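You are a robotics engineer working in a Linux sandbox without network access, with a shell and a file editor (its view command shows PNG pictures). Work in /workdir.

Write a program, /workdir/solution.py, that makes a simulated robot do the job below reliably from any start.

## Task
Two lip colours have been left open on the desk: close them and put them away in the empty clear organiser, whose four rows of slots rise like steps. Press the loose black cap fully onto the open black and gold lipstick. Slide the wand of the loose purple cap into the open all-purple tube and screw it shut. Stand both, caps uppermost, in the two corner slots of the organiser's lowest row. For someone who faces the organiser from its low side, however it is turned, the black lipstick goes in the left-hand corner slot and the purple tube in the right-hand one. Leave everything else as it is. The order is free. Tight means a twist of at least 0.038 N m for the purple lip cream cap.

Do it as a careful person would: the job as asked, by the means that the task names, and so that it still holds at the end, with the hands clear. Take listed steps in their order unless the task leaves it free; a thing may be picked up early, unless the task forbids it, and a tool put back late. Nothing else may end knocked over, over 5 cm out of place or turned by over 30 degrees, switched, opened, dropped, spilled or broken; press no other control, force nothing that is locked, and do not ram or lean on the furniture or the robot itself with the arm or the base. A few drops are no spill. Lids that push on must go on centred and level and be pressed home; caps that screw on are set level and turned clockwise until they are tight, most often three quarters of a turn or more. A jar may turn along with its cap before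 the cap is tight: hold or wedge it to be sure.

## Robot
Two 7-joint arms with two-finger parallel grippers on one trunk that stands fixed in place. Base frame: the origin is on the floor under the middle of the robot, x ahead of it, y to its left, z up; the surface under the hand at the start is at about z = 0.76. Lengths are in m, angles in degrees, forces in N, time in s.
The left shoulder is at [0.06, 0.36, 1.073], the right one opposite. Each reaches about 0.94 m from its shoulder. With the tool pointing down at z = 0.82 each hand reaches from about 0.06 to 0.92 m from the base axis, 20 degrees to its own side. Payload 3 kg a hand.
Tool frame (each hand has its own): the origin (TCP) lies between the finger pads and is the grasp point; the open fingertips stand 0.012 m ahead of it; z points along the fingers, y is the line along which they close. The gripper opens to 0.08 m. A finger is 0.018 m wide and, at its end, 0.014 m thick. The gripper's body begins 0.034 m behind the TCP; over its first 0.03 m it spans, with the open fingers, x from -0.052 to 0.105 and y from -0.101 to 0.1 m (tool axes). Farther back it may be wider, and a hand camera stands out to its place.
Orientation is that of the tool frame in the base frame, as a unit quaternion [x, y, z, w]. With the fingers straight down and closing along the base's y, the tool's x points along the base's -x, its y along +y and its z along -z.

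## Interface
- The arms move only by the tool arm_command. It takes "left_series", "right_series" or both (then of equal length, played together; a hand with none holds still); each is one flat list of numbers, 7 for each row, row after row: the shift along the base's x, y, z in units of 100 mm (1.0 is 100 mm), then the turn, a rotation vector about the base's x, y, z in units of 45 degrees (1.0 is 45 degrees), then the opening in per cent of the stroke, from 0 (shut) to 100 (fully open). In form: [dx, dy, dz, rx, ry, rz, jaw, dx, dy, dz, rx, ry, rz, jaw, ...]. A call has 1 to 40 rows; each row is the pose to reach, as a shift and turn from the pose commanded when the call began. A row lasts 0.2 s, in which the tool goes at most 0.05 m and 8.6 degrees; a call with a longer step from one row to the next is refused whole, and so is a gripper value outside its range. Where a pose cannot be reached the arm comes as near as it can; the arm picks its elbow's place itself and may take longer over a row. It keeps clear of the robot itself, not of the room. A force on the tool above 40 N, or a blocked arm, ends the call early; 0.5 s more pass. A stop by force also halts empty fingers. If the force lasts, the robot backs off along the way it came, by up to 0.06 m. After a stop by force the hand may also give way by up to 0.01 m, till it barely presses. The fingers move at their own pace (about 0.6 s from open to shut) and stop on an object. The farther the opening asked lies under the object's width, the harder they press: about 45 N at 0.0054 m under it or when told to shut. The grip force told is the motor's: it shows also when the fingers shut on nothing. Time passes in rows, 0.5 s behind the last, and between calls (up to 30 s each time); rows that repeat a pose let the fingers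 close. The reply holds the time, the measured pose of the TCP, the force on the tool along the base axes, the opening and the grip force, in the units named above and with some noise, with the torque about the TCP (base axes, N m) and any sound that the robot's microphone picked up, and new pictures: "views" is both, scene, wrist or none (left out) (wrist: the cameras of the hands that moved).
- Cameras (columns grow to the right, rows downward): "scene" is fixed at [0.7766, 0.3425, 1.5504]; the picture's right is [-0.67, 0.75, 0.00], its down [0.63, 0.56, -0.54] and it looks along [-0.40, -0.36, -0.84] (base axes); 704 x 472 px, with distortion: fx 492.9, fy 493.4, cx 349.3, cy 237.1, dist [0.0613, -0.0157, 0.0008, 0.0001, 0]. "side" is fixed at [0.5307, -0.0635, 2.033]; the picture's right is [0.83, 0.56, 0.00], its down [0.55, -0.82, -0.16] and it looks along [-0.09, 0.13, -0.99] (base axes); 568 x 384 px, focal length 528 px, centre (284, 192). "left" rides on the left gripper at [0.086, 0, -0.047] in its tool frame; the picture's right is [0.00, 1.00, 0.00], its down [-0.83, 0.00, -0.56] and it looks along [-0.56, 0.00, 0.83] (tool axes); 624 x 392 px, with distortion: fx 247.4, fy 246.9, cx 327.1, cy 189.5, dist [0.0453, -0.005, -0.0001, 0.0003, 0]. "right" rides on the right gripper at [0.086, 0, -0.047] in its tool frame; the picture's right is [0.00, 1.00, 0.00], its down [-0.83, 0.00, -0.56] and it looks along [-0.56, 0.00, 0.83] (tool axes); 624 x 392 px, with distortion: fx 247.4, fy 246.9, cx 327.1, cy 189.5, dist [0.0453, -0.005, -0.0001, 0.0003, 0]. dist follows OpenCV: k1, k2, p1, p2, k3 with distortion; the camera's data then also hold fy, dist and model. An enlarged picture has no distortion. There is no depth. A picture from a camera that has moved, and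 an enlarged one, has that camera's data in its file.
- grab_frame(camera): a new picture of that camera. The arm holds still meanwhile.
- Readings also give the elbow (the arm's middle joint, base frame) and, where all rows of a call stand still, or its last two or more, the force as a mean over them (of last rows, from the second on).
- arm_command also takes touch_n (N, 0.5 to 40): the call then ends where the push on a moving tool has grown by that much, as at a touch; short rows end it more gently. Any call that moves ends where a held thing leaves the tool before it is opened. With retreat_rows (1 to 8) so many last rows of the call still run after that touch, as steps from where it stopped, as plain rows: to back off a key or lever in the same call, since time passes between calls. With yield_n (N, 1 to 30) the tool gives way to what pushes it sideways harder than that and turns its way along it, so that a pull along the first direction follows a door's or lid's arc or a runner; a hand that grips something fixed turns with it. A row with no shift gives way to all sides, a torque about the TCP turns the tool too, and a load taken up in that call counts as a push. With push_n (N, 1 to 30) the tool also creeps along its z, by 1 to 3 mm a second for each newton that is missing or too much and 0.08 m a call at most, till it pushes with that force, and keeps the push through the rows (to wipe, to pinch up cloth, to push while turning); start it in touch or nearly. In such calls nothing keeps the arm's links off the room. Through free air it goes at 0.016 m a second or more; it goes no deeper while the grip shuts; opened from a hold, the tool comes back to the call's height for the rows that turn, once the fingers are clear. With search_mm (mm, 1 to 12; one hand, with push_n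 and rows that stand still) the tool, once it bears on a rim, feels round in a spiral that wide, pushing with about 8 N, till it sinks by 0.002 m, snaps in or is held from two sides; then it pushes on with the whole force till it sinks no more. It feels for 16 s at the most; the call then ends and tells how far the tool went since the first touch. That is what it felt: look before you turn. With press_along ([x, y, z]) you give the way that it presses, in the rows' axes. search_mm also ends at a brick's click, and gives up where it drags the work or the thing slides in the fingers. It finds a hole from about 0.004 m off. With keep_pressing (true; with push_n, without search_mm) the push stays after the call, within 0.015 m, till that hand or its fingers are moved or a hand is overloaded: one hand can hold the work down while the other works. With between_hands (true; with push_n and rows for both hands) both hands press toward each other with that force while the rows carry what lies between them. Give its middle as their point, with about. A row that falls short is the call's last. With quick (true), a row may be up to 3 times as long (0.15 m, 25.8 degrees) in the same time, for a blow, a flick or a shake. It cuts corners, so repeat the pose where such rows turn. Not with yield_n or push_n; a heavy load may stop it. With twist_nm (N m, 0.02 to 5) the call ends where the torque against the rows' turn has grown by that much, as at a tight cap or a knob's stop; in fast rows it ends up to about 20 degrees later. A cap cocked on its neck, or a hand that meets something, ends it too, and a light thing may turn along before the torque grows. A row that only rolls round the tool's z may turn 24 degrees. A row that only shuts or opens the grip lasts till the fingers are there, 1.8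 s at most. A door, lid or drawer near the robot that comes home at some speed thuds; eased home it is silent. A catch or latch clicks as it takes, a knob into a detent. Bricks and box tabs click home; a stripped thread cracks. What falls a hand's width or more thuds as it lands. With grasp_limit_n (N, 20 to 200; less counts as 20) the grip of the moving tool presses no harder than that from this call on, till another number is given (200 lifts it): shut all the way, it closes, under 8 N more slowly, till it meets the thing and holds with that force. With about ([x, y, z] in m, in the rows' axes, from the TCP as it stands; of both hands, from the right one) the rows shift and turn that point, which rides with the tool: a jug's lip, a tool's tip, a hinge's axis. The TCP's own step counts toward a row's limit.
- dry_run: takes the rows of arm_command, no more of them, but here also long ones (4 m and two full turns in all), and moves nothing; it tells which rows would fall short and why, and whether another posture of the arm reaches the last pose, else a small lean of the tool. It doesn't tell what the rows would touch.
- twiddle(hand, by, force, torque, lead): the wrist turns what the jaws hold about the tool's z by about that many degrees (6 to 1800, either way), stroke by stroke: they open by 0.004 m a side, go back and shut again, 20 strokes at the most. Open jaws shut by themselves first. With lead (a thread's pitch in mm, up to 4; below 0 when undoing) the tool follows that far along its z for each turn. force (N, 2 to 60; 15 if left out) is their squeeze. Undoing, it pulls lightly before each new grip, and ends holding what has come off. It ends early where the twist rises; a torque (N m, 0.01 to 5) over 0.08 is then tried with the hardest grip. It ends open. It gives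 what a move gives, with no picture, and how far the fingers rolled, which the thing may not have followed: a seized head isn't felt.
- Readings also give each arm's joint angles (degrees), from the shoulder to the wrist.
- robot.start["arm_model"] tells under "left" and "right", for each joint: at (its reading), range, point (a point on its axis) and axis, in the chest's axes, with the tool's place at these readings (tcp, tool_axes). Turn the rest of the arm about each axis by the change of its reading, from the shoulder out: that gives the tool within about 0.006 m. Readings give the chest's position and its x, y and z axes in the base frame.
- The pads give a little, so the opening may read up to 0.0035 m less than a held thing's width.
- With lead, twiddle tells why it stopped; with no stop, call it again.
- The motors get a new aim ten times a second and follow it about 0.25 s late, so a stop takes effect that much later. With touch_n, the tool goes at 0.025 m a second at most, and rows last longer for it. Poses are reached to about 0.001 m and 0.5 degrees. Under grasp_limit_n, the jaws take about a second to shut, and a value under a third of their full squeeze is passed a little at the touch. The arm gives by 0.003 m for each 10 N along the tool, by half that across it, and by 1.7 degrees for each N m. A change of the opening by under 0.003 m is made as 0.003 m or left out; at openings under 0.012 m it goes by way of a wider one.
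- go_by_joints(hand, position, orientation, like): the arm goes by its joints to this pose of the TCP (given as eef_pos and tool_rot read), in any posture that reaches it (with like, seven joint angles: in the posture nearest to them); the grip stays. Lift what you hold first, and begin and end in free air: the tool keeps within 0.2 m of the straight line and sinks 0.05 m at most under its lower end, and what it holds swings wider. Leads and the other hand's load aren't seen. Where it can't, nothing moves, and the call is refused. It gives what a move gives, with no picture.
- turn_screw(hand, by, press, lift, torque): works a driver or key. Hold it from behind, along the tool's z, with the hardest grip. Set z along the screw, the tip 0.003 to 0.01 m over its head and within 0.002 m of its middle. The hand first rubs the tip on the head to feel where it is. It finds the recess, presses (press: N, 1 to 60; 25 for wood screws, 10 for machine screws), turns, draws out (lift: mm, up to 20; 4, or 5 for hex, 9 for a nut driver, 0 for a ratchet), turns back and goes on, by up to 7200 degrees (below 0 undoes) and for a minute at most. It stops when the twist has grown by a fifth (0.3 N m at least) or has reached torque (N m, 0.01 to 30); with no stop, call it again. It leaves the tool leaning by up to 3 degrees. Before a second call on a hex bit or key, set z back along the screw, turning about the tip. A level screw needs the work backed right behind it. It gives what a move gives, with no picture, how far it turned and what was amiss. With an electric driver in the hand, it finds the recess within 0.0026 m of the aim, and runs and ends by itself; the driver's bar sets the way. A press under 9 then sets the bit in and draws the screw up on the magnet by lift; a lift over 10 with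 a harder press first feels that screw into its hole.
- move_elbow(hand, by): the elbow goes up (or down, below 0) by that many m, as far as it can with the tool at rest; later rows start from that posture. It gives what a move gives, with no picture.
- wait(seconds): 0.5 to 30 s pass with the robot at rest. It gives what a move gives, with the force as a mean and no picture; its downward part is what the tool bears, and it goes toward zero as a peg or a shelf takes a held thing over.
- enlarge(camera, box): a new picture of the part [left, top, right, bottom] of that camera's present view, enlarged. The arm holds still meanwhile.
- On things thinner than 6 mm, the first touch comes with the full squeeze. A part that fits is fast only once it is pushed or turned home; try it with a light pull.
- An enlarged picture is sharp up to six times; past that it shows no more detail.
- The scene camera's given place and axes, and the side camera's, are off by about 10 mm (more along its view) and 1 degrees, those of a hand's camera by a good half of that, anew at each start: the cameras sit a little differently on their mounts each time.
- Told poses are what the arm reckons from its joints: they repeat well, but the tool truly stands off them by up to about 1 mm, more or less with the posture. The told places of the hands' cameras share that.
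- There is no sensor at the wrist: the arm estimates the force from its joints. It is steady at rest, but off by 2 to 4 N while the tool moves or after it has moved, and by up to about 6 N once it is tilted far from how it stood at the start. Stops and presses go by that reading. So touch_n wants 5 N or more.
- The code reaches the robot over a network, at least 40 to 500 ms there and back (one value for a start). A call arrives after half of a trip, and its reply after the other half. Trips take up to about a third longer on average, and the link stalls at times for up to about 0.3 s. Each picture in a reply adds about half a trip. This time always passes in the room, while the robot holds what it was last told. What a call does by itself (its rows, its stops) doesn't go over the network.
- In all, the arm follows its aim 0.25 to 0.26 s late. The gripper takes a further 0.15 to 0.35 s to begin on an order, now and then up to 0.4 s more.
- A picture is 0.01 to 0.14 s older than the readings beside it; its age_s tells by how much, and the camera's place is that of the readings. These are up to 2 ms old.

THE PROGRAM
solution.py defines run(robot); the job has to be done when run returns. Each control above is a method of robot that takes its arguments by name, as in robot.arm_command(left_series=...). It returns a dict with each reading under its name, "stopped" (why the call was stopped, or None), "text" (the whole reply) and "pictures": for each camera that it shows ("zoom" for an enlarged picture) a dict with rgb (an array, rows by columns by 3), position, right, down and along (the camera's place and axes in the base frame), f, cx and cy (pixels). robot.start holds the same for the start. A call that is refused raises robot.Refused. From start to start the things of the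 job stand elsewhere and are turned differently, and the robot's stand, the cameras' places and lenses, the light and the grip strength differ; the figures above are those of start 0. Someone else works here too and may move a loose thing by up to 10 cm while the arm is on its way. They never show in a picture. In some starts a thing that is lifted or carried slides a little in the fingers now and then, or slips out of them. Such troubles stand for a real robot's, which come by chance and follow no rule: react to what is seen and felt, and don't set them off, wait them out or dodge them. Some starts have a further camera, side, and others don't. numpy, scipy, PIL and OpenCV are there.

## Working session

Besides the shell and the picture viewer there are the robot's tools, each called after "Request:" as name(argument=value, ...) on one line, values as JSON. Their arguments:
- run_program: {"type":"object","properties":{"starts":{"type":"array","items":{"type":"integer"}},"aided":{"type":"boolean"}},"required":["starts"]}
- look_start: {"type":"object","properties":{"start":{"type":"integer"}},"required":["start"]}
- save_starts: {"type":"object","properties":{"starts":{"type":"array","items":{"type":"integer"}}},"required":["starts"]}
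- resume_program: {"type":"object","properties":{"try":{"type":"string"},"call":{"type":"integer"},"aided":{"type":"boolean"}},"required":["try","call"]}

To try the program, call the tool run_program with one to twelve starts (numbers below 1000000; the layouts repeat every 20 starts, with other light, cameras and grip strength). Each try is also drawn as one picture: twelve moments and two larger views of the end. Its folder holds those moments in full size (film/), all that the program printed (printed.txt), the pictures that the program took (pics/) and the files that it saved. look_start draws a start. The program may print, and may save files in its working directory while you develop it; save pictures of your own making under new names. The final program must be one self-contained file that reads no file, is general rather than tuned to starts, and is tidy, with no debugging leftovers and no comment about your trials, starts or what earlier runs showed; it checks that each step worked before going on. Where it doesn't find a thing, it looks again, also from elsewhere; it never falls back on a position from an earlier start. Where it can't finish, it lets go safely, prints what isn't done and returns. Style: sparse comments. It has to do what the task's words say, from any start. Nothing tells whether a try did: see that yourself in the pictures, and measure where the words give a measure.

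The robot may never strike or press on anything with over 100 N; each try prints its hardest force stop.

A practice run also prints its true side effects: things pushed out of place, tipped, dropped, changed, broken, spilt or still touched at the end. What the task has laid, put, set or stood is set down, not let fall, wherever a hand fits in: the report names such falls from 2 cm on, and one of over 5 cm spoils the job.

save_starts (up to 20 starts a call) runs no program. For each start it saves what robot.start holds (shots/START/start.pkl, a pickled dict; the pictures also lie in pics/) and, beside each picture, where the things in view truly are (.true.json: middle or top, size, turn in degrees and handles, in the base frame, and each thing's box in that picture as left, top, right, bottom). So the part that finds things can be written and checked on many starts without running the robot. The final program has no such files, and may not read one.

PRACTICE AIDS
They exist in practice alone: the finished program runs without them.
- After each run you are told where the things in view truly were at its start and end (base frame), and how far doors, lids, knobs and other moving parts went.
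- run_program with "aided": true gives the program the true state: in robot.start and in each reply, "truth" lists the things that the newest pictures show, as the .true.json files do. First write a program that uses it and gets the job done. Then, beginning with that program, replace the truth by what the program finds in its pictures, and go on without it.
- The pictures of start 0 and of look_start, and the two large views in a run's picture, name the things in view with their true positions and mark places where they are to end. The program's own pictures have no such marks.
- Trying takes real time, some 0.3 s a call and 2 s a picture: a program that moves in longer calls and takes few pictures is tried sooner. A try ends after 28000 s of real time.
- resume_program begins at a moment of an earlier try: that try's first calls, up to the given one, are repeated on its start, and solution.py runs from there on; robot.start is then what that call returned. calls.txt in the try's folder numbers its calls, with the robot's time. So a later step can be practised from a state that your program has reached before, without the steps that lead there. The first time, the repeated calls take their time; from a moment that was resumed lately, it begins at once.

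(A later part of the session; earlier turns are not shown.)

```bash
cd /workdir; ls; ls dev runs; cat dev/motion0.py
```

```text
dev
pics
runs
shots
solution.py
start0
dev:
base0.py
collect1.py
collect2.py
kin.py
mont.py
motion0.py
search.py
search2.py
search3.py
showlog.py
summ.py

runs:
002_start0
003_start1
004_start0
005_start0
006_start0
007_start1
007_start15
007_start18
007_start2
007_start4
007_start6
import numpy as np, cv2, pickle
from scipy.spatial.transform import Rotation

UP = np.array([0.0, 0.0, 1.0])
DESK = 0.76
CAM_AT = np.array([0.086, 0.0, -0.047])
CAM_AXES = np.array([[0.0, -0.8269, -0.5623], [1.0, 0.0, 0.0], [0.0, -0.5623, 0.8269]])

def unit(v):
    v = np.asarray(v, float)
    return v / np.linalg.norm(v, axis=-1, keepdims=True)

def turn(axis, degrees):
    return Rotation.from_rotvec(unit(axis) * degrees, degrees=True).as_matrix()

def rotvec(R):
    return Rotation.from_matrix(R).as_rotvec(degrees=True)

def frame(z, x):
    z = unit(z); x = unit(x - z * (z @ x))
    return np.column_stack([x, np.cross(z, x), z])

def tool_down(yaw=0.0, lean=0.0):
    return turn(UP, yaw) @ turn([0, 1, 0], lean) @ np.diag([-1.0, 1.0, -1.0])

def slanted(axis, out, slant=30.0):
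    c, s = np.cos(np.radians(slant)), np.sin(np.radians(slant))
    return frame(axis * s - out * c, axis * c + out * s)

class Chain:
    def __init__(self, start, name):
        m = start['arm_model'][name]; chest = np.array(start['chest position'])
        self.q0, self.limits = np.array(m['at']), np.array(m['range'])
        self.points, self.axes = np.array(m['point']) + chest, unit(m['axis'])
        self.p0 = np.array(m['tcp']) + chest
        self.R0 = Rotation.from_matrix(np.array(m['tool_axes']).T).as_matrix()
    def forward(self, q):
        turns = Rotation.from_rotvec(self.axes * (q - self.q0)[:, None], degrees=True).as_matrix()
        R, t, points, axes = np.eye(3), np.zeros(3), [], []
        for Q, point, axis in zip(turns, self.points, self.axes):
            points.append(R @ point + t); axes.append(R @ axis)
            t, R = t + R @ (point - Q @ point), R @ Q
        return R @ self.p0 + t, R @ self.R0, np.array(points), np.array(axes)
    def solve(self, p, R, like):
        q = np.array(like, float); low, high = self.limits.T
        for k in range(40):
            p1, R1, points, axes = self.forward(q)
            J = np.vstack([np.cross(axes, p1 - points).T, 0.3 * axes.T])
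            e = np.r_[p - p1, 0.3 * np.radians(rotvec(R @ R1.T))]
            Ji = J.T @ np.linalg.inv(J @ J.T + 1e-4 * np.eye(6))
            ease = -0.3 * ((2 * q - low - high) / (high - low)) ** 5 * (k < 32)
            dq = Ji @ e + (np.eye(7) - Ji @ J) @ ease
            q = np.clip(q + np.degrees(dq) * min(1.0, 0.3 / (np.abs(dq).max() + 1e-9)), low, high)
        room = np.minimum(q - low, high - q).min()
        return q, (room if np.linalg.norm(e) < 1e-3 else -1.0)

class Hand:
    def __init__(self, rig, name):
        self.rig, self.name, self.side = rig, name, 1 if name == 'left' else -1
        self.chain = Chain(rig.robot.start, name)
        self.read(rig.robot.start); self.aim = (self.p, self.R); self.opening = 0.08
    def read(self, reply):
        n = self.name
        self.p = np.array(reply[n + '_eef_pos']); self.R = Rotation.from_quat(reply[n + '_tool_rot']).as_matrix()
        self.q = np.array(reply[n + '_joint angles']); self.gap = reply[n + '_finger_gap']
        self.force = np.array(reply[n + '_force']); self.squeeze = reply[n+'_grip_force']; self.torque=np.array(reply[n+'_ft_torque'])
    def move(self, p=None, R=None, speed=0.15, spin=40.0, hold=0, **options):
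        p0, R0 = self.aim
        p = p0 if p is None else np.array(p, float); R = R0 if R is None else R
        shift, twist = p - p0, rotvec(R @ R0.T)
        n = int(np.ceil(max(np.linalg.norm(shift) / speed, np.linalg.norm(twist) / spin, 1e-6) / 0.2))
        steps = np.minimum(np.arange(1, n + hold + 1) / n, 1.0); done = 0.0
        for k in range(0, len(steps), 40):
            part = steps[k:k + 40] - done
            rows = np.c_[np.outer(part, shift * 10), np.outer(part, twist / 45), np.full(len(part), self.opening / 0.0008)]
            reply = self.rig.call('arm_command', **{self.name + '_series': rows.ravel().tolist()}, **options)
            done += part[-1]
            if reply['stopped'] or 'push_n' in options or 'yield_n' in options:
                self.aim = (self.p, self.R)
                if reply['stopped']: return reply['stopped']
        if 'push_n' not in options and 'yield_n' not in options: self.aim = (p, R)
    def jaws(self, opening, **options):
        self.opening = opening; self.move(hold=1, **options)
    def posture(self, p, R):
        seeds = [[10, 20, 10, 120, 0, 80, j7] for j7 in (-160, -45, 70)]
        return max((self.chain.solve(p, R, s) for s in seeds), key=lambda r: r[1])
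    def travel(self, p, R):
        q, room = self.posture(p, R)
        print(self.name,'travel',np.round(p,3),q.round(0),round(room))
        self.rig.call('go_by_joints', hand=self.name, position=[float(x) for x in p], orientation=Rotation.from_matrix(R).as_quat().tolist(), like=q.tolist())
        self.aim = (np.array(p,float), R)
    def shot(self, target, size, tag):
        C = self.p + self.R @ CAM_AT; A = self.R @ CAM_AXES
        if target is None: box = [0, 0, 624, 392]
        else:
            d = (np.array(target) - C) @ A; u, v = 327.1 + 247.4 * d[0] / d[2], 189.5 + 247.4 * d[1] / d[2]
            w = min(max(247.4 * size / d[2] / 2, 33) * 1.6, 312); h = w * 392 / 624
            u, v = np.clip(u, w, 624 - w), np.clip(v, h, 392 - h)
            box = [int(round(x)) for x in (u - w, v - h, u + w, v + h)]
        rep = self.rig.robot.enlarge(camera=self.name, box=box)
        self.rig.log.append(dict(tag=tag, hand=self.name, pic=rep['pictures']['zoom'], truth=rep.get('truth'), hands={h.name: dict(p=h.p, R=h.R, gap=h.gap, q=h.q) for h in self.rig.hands}))
        return rep

class Rig:
    def __init__(self, robot):
        self.robot = robot; self.log = []
        self.hands = [Hand(self, 'left'), Hand(self, 'right')]
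    def call(self, what, **kw):
        rep = getattr(self.robot, what)(**kw); self.last = rep
        for h in self.hands: h.read(rep)
        extra = [l for l in rep['text'].split('\n') if not l.startswith(('left_', 'right_', 'chest', 'time', 'left joints', 'right joints'))]
        if extra: print('   ', rep['time'], what, extra)
        return rep
    def save(self): pickle.dump(self.log, open('log.pkl', 'wb'))
```

```bash
cd /workdir; cat dev/collect1.py; echo ------; cat dev/collect2.py; echo -----; cat dev/showlog.py; cat dev/mont.py
```

```text
import json, glob
def truth_of(start):
    T={}
    for f in glob.glob(f'/workdir/shots/{start%20}/pics/*.true.json'):
        for t in json.load(open(f))['things']: T.setdefault(t['name'],t)
    return T
def stage(side):
    el,az,roll=np.radians([40,-60,-45])
    a=np.array([np.cos(az)*np.cos(el),np.sin(az)*np.cos(el),np.sin(el)])
    up=unit(UP-a*a[2]); r=up*np.cos(roll)+np.cross(a,up)*np.sin(roll)
    m=np.array([1,side,1]); return np.array([0.48,0,0.94]),a*m,r*m
def st(h,tag): print(tag,h.name,h.p,'gap',h.gap,'sq',h.squeeze,'F',h.force,'T',h.torque,'j',h.q)
def say(rep,names=('black lipstick','black lipstick cap','purple lip cream','purple lip cream cap')):
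    for t in rep.get('truth') or []:
        if t['name'] in names: print('      truth',{k:v for k,v in t.items() if k not in('box','size')})
def run(robot):
    import os
    rig=Rig(robot)
    try: body(rig,int(os.getcwd().split('start')[-1].split('_')[0]))
    finally: rig.save()
def body(rig,start):
    L,R=rig.hands; T=truth_of(start)
    bc=np.array(T['black lipstick cap']['centre']); bl=np.array(T['black lipstick']['centre'])
    off=bc-[0.5,0.23,0.784]
    tube=np.array([0.487,-0.07,0.7685])+off; pc=np.array([0.457,-0.17,0.7685])+off
    s1=np.array([0.6525,0.0925,0.763])+off; s6=np.array([0.6525,-0.0325,0.763])+off
    for h in (L,R):
        h.travel([0.5,0.16*h.side,1.02],tool_down(0,25)); h.move(hold=1)
        h.shot(None,0,'survey')
    for h in (L,R):
        for w in (0.05,0.02):
            h.jaws(w); h.shot(h.p,0.055,'fingers')
        h.jaws(0.08)
    R.travel([0.45,-0.33,1.02],tool_down())
    org=(s1+s6)/2+[0.0375,0,0.04]
    for yaw,lean in ((0,0),(-90,10)):
        Q=tool_down(yaw,lean); L.travel(org-Q@CAM_AXES[:,2]*0.24-Q@CAM_AT,Q); L.move(hold=1); L.shot(org,0.15,'org')
    # black
    top=np.r_[bc[:2],0.808]; Q=tool_down()
    g=top-UP*0.007
    L.travel(g+UP*0.09,Q); L.move(hold=1); L.shot(bc,0.08,'bcap')
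    L.opening=0.036; L.move(g+UP*0.03); L.move(g,speed=0.06); L.jaws(0.0); st(L,'grip')
    say(L.shot(g-UP*0.02,0.06,'bcap held low'))
    L.move(g+UP*0.09); st(L,'lift')
    over=np.r_[bl[:2],0.76+0.064+0.008+0.041]
    L.move(over+UP*0.02); L.move(over,hold=1)
    say(L.shot(over-UP*0.05,0.09,'cap over'))
    Q=tool_down(75,-30); look=over-UP*0.05
    R.travel(look-Q@CAM_AXES[:,2]*0.34-Q@CAM_AT,Q); R.move(hold=1); R.shot(look,0.11,'cap over other')
    for k in range(9):
        s=L.move(L.aim[0]-UP*0.006,speed=0.01,touch_n=12); st(L,'down')
        if k==2: L.shot(L.p-UP*0.04,0.08,'cap half')
        if s: break
    say(L.shot(L.p-UP*0.04,0.08,'cap touch'))
    for f in (15,25,30):
        L.move(hold=9,push_n=f); st(L,'push %d'%f); say(L.shot(L.p-UP*0.04,0.08,'cap push'))
    R.shot(look-UP*0.02,0.09,'closed other')
    R.travel([0.45,-0.33,1.02],tool_down())
    L.move(L.p+UP*0.06); st(L,'lift'); say(L.shot(L.p-UP*0.04,0.08,'closed held'))
    L.move(np.r_[s1[:2],0.885],hold=1); say(L.shot(L.p-UP*0.06,0.11,'over slot')); L.shot(None,0,'over slot wide')
    L.move(L.aim[0]-UP*0.065,speed=0.012,touch_n=6); st(L,'set'); say(L.shot(L.p-UP*0.04,0.11,'in slot'))
    L.jaws(0.034); L.move(L.p+UP*0.1); L.jaws(0.08); say(L.shot(s1+UP*0.04,0.12,'placed'))
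    L.travel([0.45,0.33,1.02],tool_down())
    # purple
    P,a,r=stage(-1)
    def pick(point,axis,centre,tag):
        Q=slanted(axis,UP); g=point+UP*0.0078
        R.travel(g-Q[:,2]*0.08+UP*0.08,Q); R.move(g-Q[:,2]*0.08,hold=1); say(R.shot(centre,0.11,tag))
        R.opening=0.036; R.move(g-Q[:,2]*0.03); R.move(g,speed=0.04,touch_n=8); st(R,'at'); R.jaws(0.0); st(R,'grip')
        R.move(g+UP*0.03,speed=0.08,hold=1); say(R.shot(R.p+axis*0.01,0.07,tag+' held'))
        R.move(g+UP*0.15)
        R.travel(P+r*0.0078,slanted(a,r)); R.move(hold=1)
    X=np.array([1.,0,0])
    rim=pc+X*(-0.041+0.035)
    pick(rim-X*0.003,-X,pc,'pcap')
    top=P+a*0.032
    Q=frame(-a,-r)
    L.opening=0.036
    L.travel(top+a*0.09,Q); L.move(top+a*0.035,hold=1)
    say(L.shot(top-a*0.01,0.08,'handover taker')); R.shot(top+a*0.0,0.08,'handover giver')
    L.move(top-a*0.003,speed=0.03,touch_n=8); st(L,'at'); L.shot(top-a*0.01,0.06,'handover at'); R.shot(top,0.06,'handover at giver')
    L.jaws(0.0); st(L,'grip'); st(R,'other'); R.jaws(0.04); L.move(top+a*0.09); say(L.shot(L.p-a*0.04,0.08,'pcap axial'))
    L.travel([0.45,0.33,1.02],tool_down())
    R.jaws(0.08)
    pick(tube+X*(-0.037+0.022),X,tube,'tube')
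    neck=P+a*0.052
    for sgn in (1,-1):
        Q=frame(-a,np.cross(a,r)*sgn); print('roll',sgn,L.posture(neck+a*0.09,Q))
    Q=frame(-a,-np.cross(a,r))
    L.travel(neck+a*0.14,Q); L.move(neck+a*(0.079+0.008),hold=1)
    say(L.shot(neck+a*0.015,0.11,'align taker')); R.shot(neck+a*0.015,0.12,'align giver')
    L.shot(neck,0.03,'align taker z'); R.shot(neck,0.03,'align giver z')
------
import json, glob, os
def truth_of(start):
    T={}
    for f in glob.glob(f'/workdir/shots/{start%20}/pics/*.true.json'):
        for t in json.load(open(f))['things']: T.setdefault(t['name'],t)
    return T
def run(robot):
    rig=Rig(robot)
    try: body(rig,int(os.getcwd().split('start')[-1].split('_')[0]))
    finally: rig.save()
def body(rig,start):
    L,R=rig.hands; T=truth_of(start)
    bc=np.array(T['black lipstick cap']['centre']); bl=np.array(T['black lipstick']['centre'])
    off=bc-[0.5,0.23,0.784]
    tube=np.array([0.487,-0.07,0.7685])+off; pc=np.array([0.457,-0.17,0.7685])+off
    org=np.array([0.69,0.03,0.80])+off
    for h in (L,R):
        h.travel([0.5,0.18*h.side,1.02],tool_down(0,25)); h.move(hold=1)
        h.shot(None,0,'survey')
        h.travel([0.42,0.2*h.side,1.0],tool_down(0,45))
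        for w in (0.02,0.06,0.04):
            h.jaws(w); h.move(hold=2); h.shot(h.p,0.06,'fingers')
        h.jaws(0.08)
    def looks(h,P,size,dist,tag,poses):
        for yaw,lean in poses:
            Q=tool_down(yaw*-h.side,lean); p=P-Q@CAM_AXES[:,2]*dist-Q@CAM_AT
            p[2]=max(p[2],0.86)
            try:
                h.travel(p+UP*0.03,Q)
            except rig.robot.Refused as e: print(e); continue
            h.move(p,hold=2); h.shot(P,size,tag)
    R.travel([0.45,-0.36,1.04],tool_down())
    V=((0,0),(90,-12),(170,0),(-60,-12),(45,20))
    looks(L,bc,0.07,0.17,'black cap',V); looks(L,bl+UP*0.013,0.07,0.17,'lipstick',V)
    looks(L,org,0.16,0.26,'org',((0,0),(90,0),(45,20),(170,-5)))
    L.travel([0.45,0.36,1.04],tool_down())
    V=((0,30),(90,0),(170,0),(-60,10),(90,30))
    looks(R,pc,0.10,0.17,'purple cap',V); looks(R,tube,0.10,0.17,'tube',V)
    looks(R,org,0.16,0.26,'org',((0,0),(90,0)))
-----
import sys,pickle,cv2,numpy as np
log=pickle.load(open(sys.argv[1]+'/log.pkl','rb'))
a,b=int(sys.argv[2]),int(sys.argv[3]); cols=int(sys.argv[4]) if len(sys.argv)>4 else 3; sc=float(sys.argv[5]) if len(sys.argv)>5 else 0.75
rs=list(enumerate(log))[a:b]; M=np.zeros(((len(rs)+cols-1)//cols*392,cols*624,3),np.uint8)
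for k,(i,r) in enumerate(rs):
    im=r['pic']['rgb'][:392,:624,::-1]; y,x=divmod(k,cols); M[y*392:y*392+im.shape[0],x*624:x*624+im.shape[1]]=im
    cv2.putText(M,f"{i} {r['hand']} {r['tag']}",(x*624+4,y*392+20),0,0.7,(0,255,255),1)
cv2.imwrite('/workdir/pics/a.png',cv2.resize(M,None,fx=sc,fy=sc,interpolation=cv2.INTER_AREA)); print(len(log))
import sys, cv2, numpy as np
def mont(files, cols, out, scale=1.0):
    ims=[cv2.imread(f) for f in files]
    h=max(i.shape[0] for i in ims); w=max(i.shape[1] for i in ims)
    rows=(len(ims)+cols-1)//cols
    M=np.zeros((rows*h,cols*w,3),np.uint8)
    for k,i in enumerate(ims):
        r,c=divmod(k,cols); M[r*h:r*h+i.shape[0],c*w:c*w+i.shape[1]]=i
        cv2.putText(M,files[k][-34:],(c*w+4,r*h+14),0,0.45,(0,255,255),1)
    if scale!=1: M=cv2.resize(M,None,fx=scale,fy=scale,interpolation=cv2.INTER_AREA if scale<1 else cv2.INTER_CUBIC)
    cv2.imwrite(out,M)
if __name__=='__main__':
    mont(sys.argv[4:],int(sys.argv[2]),sys.argv[1],float(sys.argv[3]))
```

```bash
cd /workdir; python dev/showlog.py runs/007_start1 0 20 4 0.7; cp pics/a.png pics/a1.png;  python dev/showlog.py runs/007_start1 20 40 4 0.7; cp pics/a.png pics/a2.png; cat runs/007_start1/printed.txt | head -70
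```

```text
34
34
left travel [0.5  0.18 1.02] [ 23.   5.  -4. 118.   8.  81.  16.] 56
left travel [0.42 0.2  1.  ] [ 25.   6.  -7. 122.  13.  96.  13.] 52
right travel [ 0.5  -0.18  1.02] [ 23.   5.  -4. 118.   8.  81.  16.] 56
right travel [ 0.42 -0.2   1.  ] [ 25.   6.  -7. 122.  13.  96.  13.] 52
right travel [ 0.45 -0.36  1.04] [  3. -26.  -3. 150.  -2.  56.   1.] 24
left travel [0.44  0.18  0.908] [ 10.  -5.  15. 152.   2.  32.  24.] 22
left travel [0.45  0.209 0.904] [  8.  -5.  12. 154.  26.  29. -92.] 20
left travel [0.459 0.182 0.908] [   8.   -2.   16.  149.    1.   33. -147.] 25
left travel [0.436 0.155 0.904] [  7.  -3.  24. 150. -20.  34. 108.] 11
left travel [0.466 0.164 0.905] [  6.   9.  22. 132. -11.  59. -10.] 42
left travel [0.538 0.164 0.91 ] [  7.   9.  15. 134.  -4.  37.  25.] 40
left travel [0.548 0.193 0.906] [ 14.   9.   3. 136.  20.  33. -90.] 38
left travel [0.557 0.166 0.91 ] [  -5.   13.   26.  130.   -9.   39. -142.] 44
left travel [0.534 0.139 0.906] [ 51.  11. -24. 133. -12.  37.  98.] 21
left travel [0.564 0.148 0.907] [  5.  24.  22. 111. -16.  67. -10.] 63
left travel [ 0.58  -0.02   0.998] [ 20.  21.  18. 102.  -8.  58.  41.] 72
left travel [0.64  0.04  0.998] [ 28.  24.   1.  97.  -1.  59. -61.] 75
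left travel [ 0.641 -0.021  1.008] [ 37.  47.  -5.  54.  -0.  98. -12.] 48
left travel [ 0.713 -0.007  0.992] [  20.   47.   15.   61.   -8.   78. -138.] 52
left travel [0.45 0.36 1.04] [  3. -26.  -3. 150.  -2.  56.   1.] 24
right travel [ 0.445 -0.22   0.89 ] [ 26.  10.  -9. 133.  11.  66.  10.] 41
right travel [ 0.407 -0.23   0.892] [  9. -10.  13. 161.   5.  28. -73.] 13
right travel [ 0.416 -0.222  0.892] [  15.   -8.    7.  159.    2.   28. -150.] 15
right travel [ 0.41  -0.226  0.892] [  3.  -8.  17. 158.  23.  33.  60.] 16
right travel [ 0.407 -0.182  0.89 ] [  9.   2.  27. 145. -31.  56. -31.] 29
right travel [ 0.475 -0.12   0.89 ] [ 34.  19.  -8. 120.  16.  70.  16.] 54
right travel [ 0.437 -0.13   0.892] [  7.   1.  25. 149.  -1.  31. -58.] 25
right travel [ 0.446 -0.122  0.892] [   7.    3.   24.  146.   -2.   31. -137.] 28
right travel [ 0.44  -0.126  0.892] [ 24.   2.   6. 147.  18.  32.  74.] 27
right travel [ 0.437 -0.082  0.89 ] [ 12.  17.  32. 127. -33.  66. -24.] 47
right travel [ 0.58  -0.02   0.998] [ 17.  17.  18. 108.  -6.  56.  37.] 66
right travel [ 0.64  -0.08   0.998] [ -1.  23.  30. 102. -13.  59. -56.] 72
```

View /workdir/pics/a1.png

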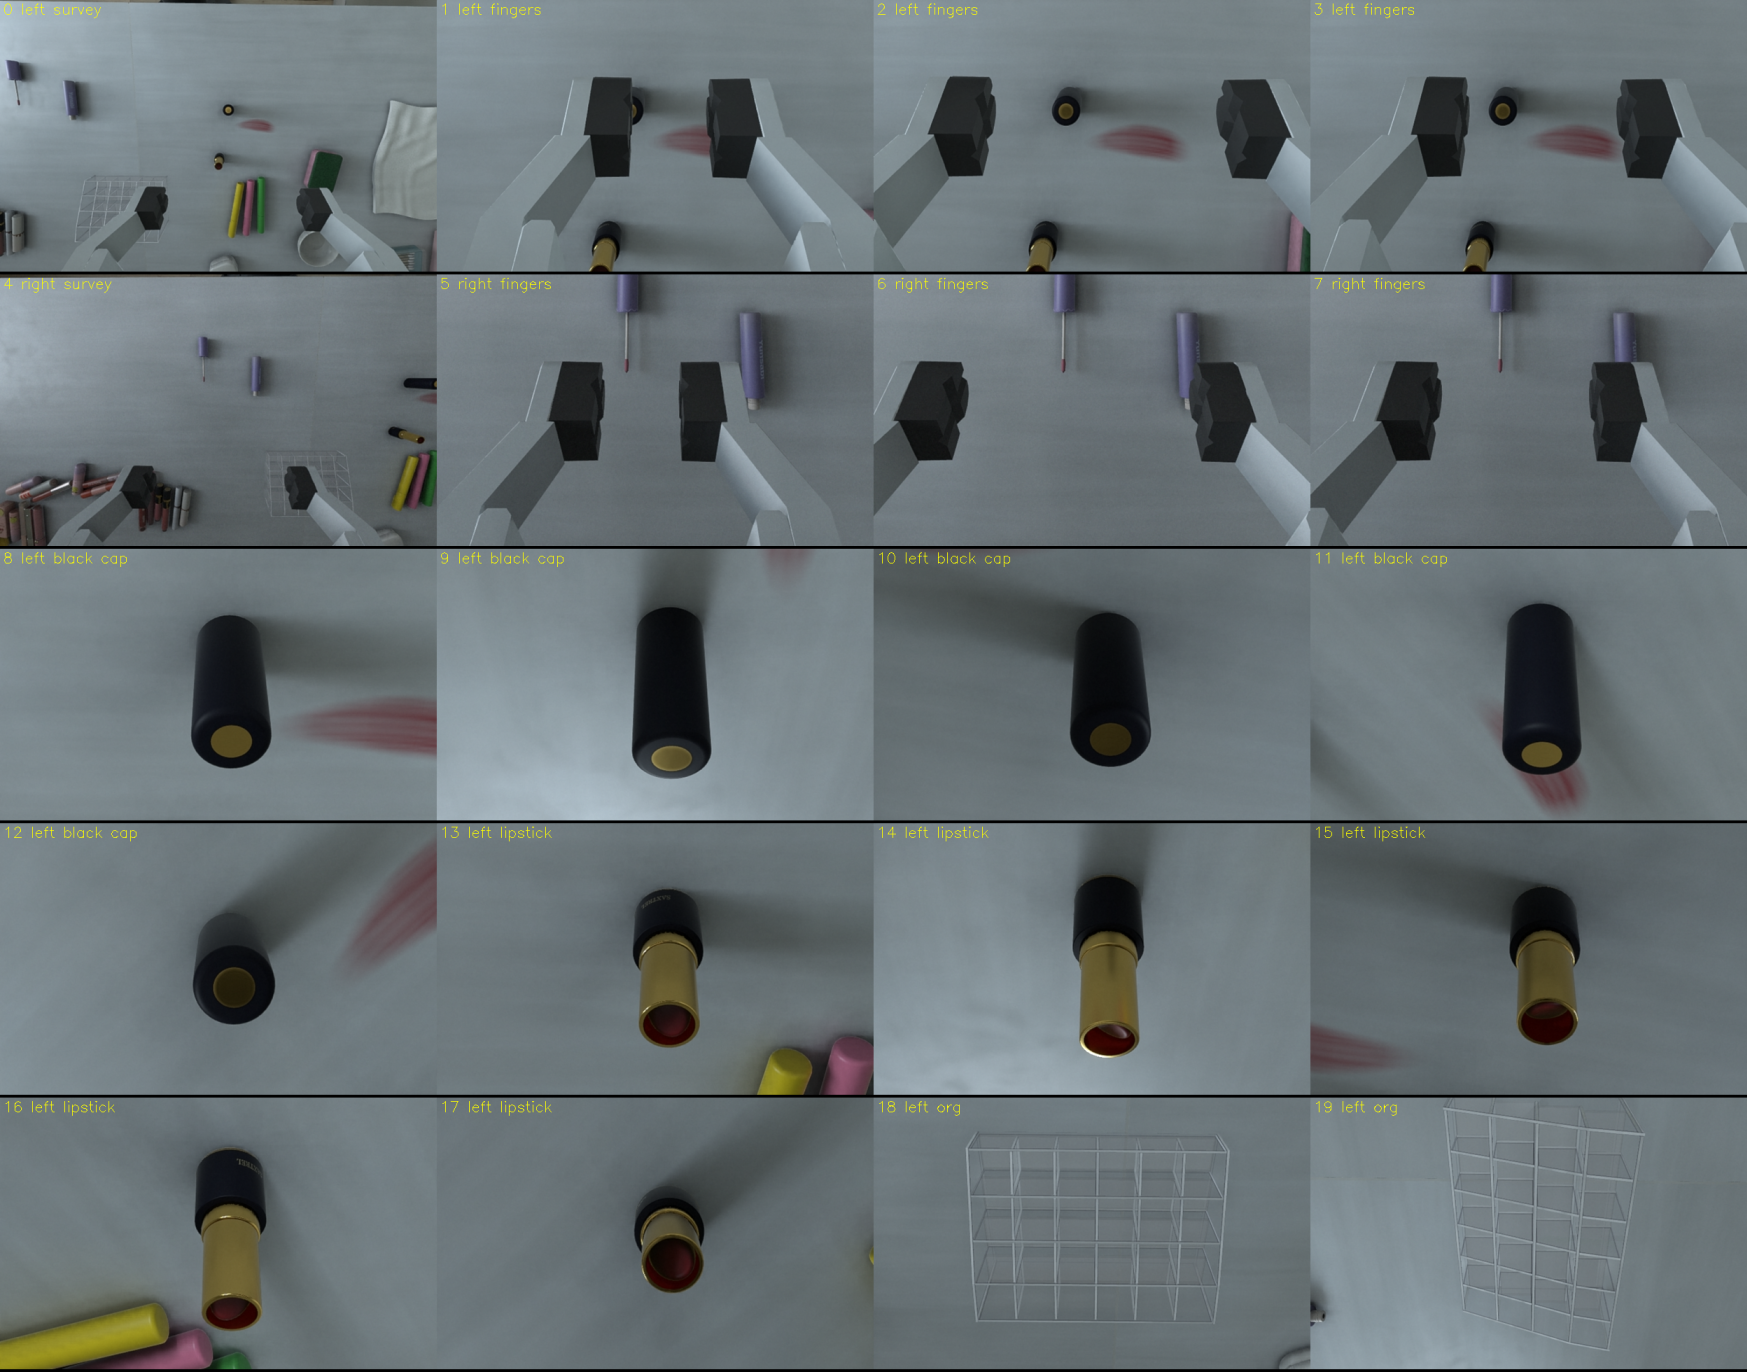

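View /workdir/pics/a2.png

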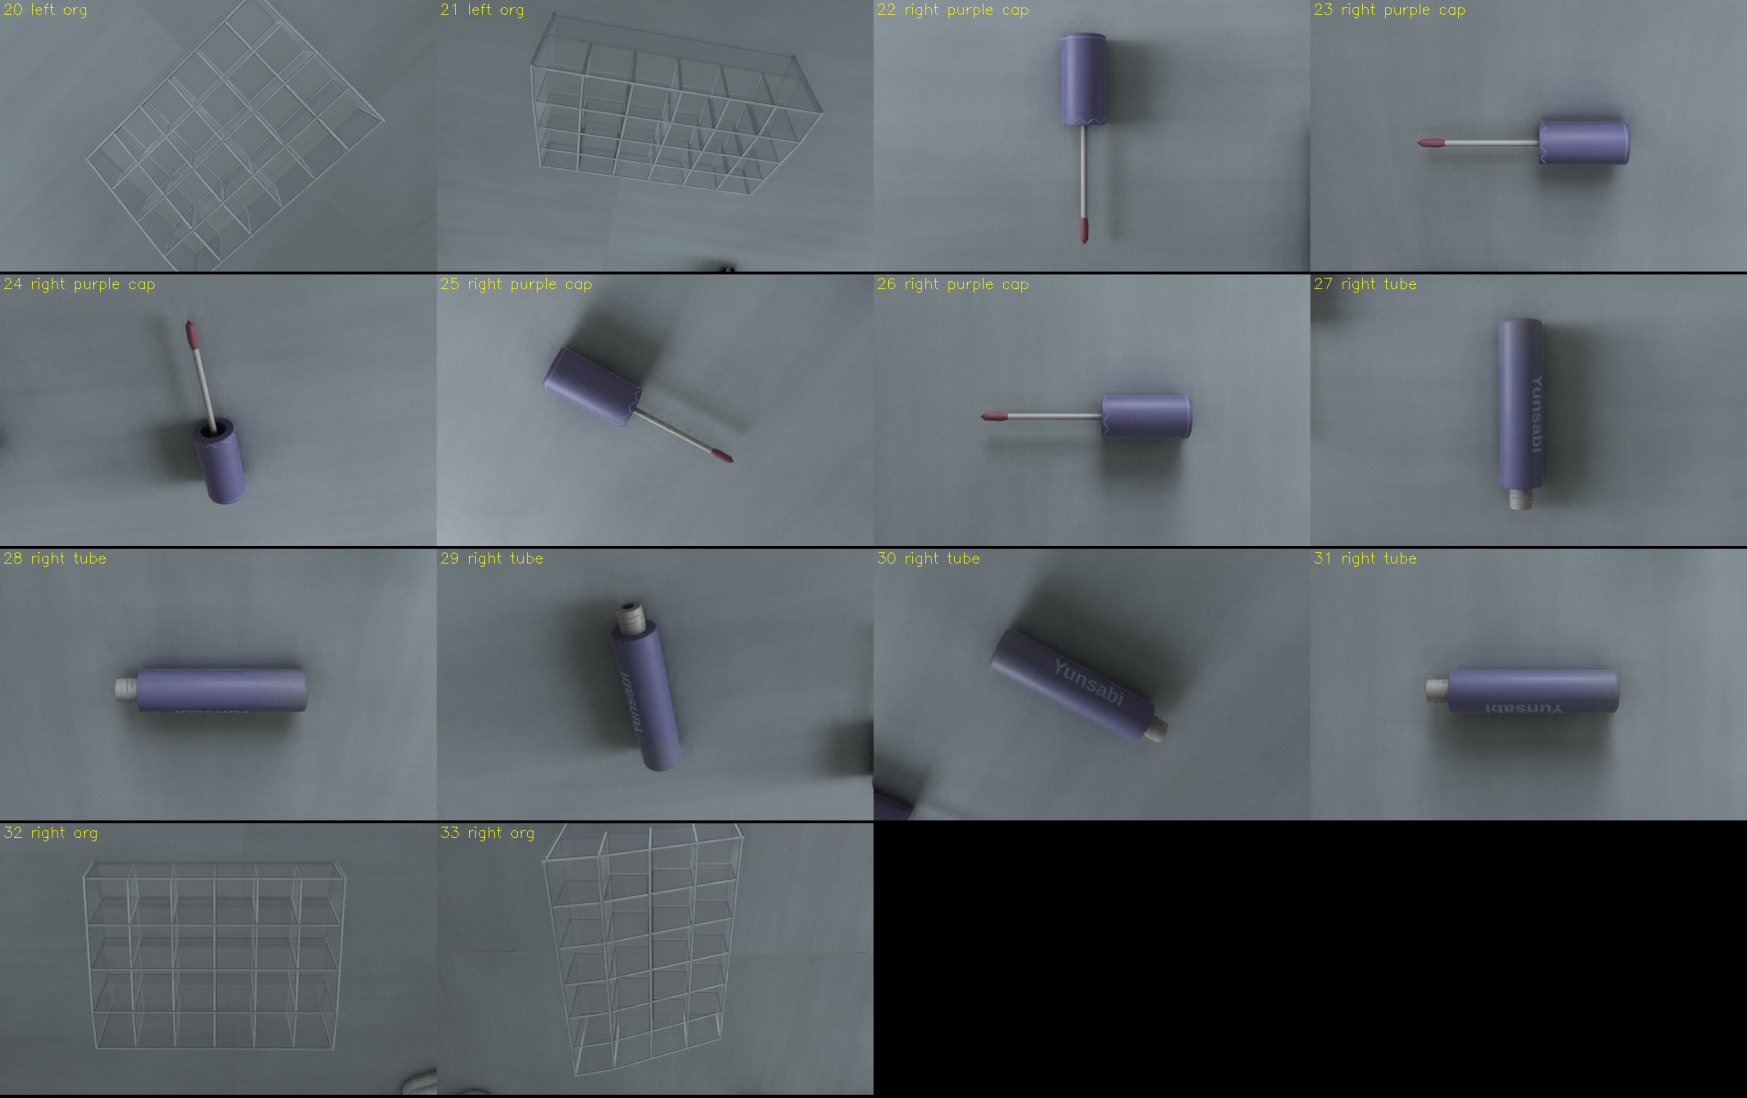

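```bash
cd /workdir; tail -25 runs/006_start0/calls.txt | cut -c1-200; tail -30 runs/006_start0/printed.txt | cut -c1-400; python dev/showlog.py runs/006_start0 18 36 4 0.7
```

```text
85 106.1 s enlarge
86 106.3 s enlarge
87 107.8 s arm_command
88 109.3 s arm_command
89 110.8 s arm_command
90 110.9 s enlarge
91 114.1 s go_by_joints
92 115.8 s arm_command
93 120.4 s go_by_joints
94 122.0 s arm_command
95 122.1 s enlarge
96 123.8 s arm_command
97 125.6 s arm_command
98 127.1 s arm_command
99 128.4 s arm_command
100 128.5 s enlarge
101 130.1 s arm_command
102 134.7 s go_by_joints
103 135.8 s arm_command
104 137.8 s go_by_joints
105 139.1 s arm_command
106 139.2 s enlarge
107 139.5 s enlarge
108 139.7 s enlarge
109 140.0 s enlarge
      truth {'name': 'black lipstick cap', 'centre': [0.617, 0.091, 0.788], 'yaw': -92.0, 'tilt': 65, 'foot_top_z': [0.769, 0.807]}
at left [0.4911 0.0193 0.9583] gap 0.0362 sq 0.0 F [-0.3  1.2 -1.5] T [-0.12  0.01  0.08] j [ 14.   14.3  11.6 123.   55.   63.1 -84.9]
grip left [0.491  0.0194 0.9585] gap 0.0157 sq 44.8 F [-1.   0.9 -1. ] T [-0.07 -0.01  0.08] j [ 14.   14.3  11.6 123.1  55.   63.1 -84.9]
other right [ 0.4838 -0.0059  0.9446] gap 0.0157 sq 45.3 F [-0.3 -2.8 -3.4] T [ 0.52 -0.11 -0.15] j [ -2.1  20.3  24.  132.1  92.7  69.6  61.9]
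      truth {'name': 'black lipstick', 'centre': [0.589, 0.092, 0.774], 'yaw': 81.0, 'tilt': 65, 'foot_top_z': [0.758, 0.791]}
      truth {'name': 'purple lip cream', 'centre': [0.487, -0.07, 0.768], 'yaw': -90.0, 'tilt': 90, 'foot_top_z': [0.757, 0.78]}
      truth {'name': 'purple lip cream cap', 'centre': [0.512, 0.055, 0.994], 'yaw': -179.0, 'tilt': 50, 'foot_top_z': [0.959, 1.029]}
      truth {'name': 'black lipstick cap', 'centre': [0.617, 0.091, 0.788], 'yaw': -92.0, 'tilt': 65, 'foot_top_z': [0.769, 0.807]}
left travel [0.45 0.33 1.02] [ -0. -24.   5. 151.   2.  52.   2.] 23
right travel [ 0.432 -0.07   0.926] [ 17.  -2.  19. 150. -67.  18. -82.] 24
      truth {'name': 'black lipstick', 'centre': [0.589, 0.092, 0.774], 'yaw': 81.0, 'tilt': 65, 'foot_top_z': [0.758, 0.791]}
      truth {'name': 'purple lip cream', 'centre': [0.416, -0.062, 0.769], 'yaw': -101.0, 'tilt': 90, 'foot_top_z': [0.757, 0.78]}
      truth {'name': 'purple lip cream cap', 'centre': [0.451, 0.33, 0.981], 'yaw': -92.0, 'tilt': 0, 'foot_top_z': [0.94, 1.022]}
      truth {'name': 'black lipstick cap', 'centre': [0.617, 0.091, 0.788], 'yaw': -92.0, 'tilt': 65, 'foot_top_z': [0.769, 0.807]}
at right [ 0.4721 -0.0693  0.7761] gap 0.0362 sq 0.0 F [-0.2 -0.6  3.9] T [0.24 0.32 0.06] j [  16.8   27.8   15.7  133.  -108.3   22.7  -46.6]
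grip right [ 0.4722 -0.0694  0.776 ] gap 0.0 sq 33.4 F [ 0.  -0.5  3.8] T [0.23 0.33 0.05] j [  16.7   27.9   15.7  133.  -108.3   22.7  -46.6]
      truth {'name': 'black lipstick', 'centre': [0.589, 0.092, 0.774], 'yaw': 81.0, 'tilt': 65, 'foot_top_z': [0.758, 0.791]}
      truth {'name': 'purple lip cream', 'centre': [0.413, -0.061, 0.769], 'yaw': -101.0, 'tilt': 90, 'foot_top_z': [0.757, 0.78]}
      truth {'name': 'purple lip cream cap', 'centre': [0.451, 0.33, 0.981], 'yaw': -92.0, 'tilt': 0, 'foot_top_z': [0.94, 1.022]}
      truth {'name': 'black lipstick cap', 'centre': [0.617, 0.091, 0.788], 'yaw': -92.0, 'tilt': 65, 'foot_top_z': [0.769, 0.807]}
right travel [ 0.483 -0.006  0.944] [ -3.  20.  25. 132.  93.  69.  62.] 42
roll 1 (array([  -7.6451084 ,   10.55943516,   23.4322329 ,  117.50927447,
         45.95177512,   74.50842705, -170.7788556 ]), np.float64(38.22114440006695))
roll -1 (array([ 25.2682422 ,  10.0623988 , -11.31929199, 116.89835062,
        50.74814728,  78.36916067,   6.33957642]), np.float64(57.10164937596028))
left travel [0.554 0.127 1.063] [ 23.  10. -14. 112.  48.  84.   7.] 62
      truth {'name': 'black lipstick', 'centre': [0.589, 0.092, 0.774], 'yaw': 81.0, 'tilt': 65, 'foot_top_z': [0.758, 0.791]}
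      truth {'name': 'purple lip cream', 'centre': [0.413, -0.061, 0.769], 'yaw': -101.0, 'tilt': 90, 'foot_top_z': [0.757, 0.78]}
      truth {'name': 'purple lip cream cap', 'centre': [0.52, 0.067, 1.004], 'yaw': -64.0, 'tilt': 50, 'foot_top_z': [0.968, 1.039]}
      truth {'name': 'black lipstick cap', 'centre': [0.617, 0.091, 0.788], 'yaw': -92.0, 'tilt': 65, 'foot_top_z': [0.769, 0.807]}
36
```

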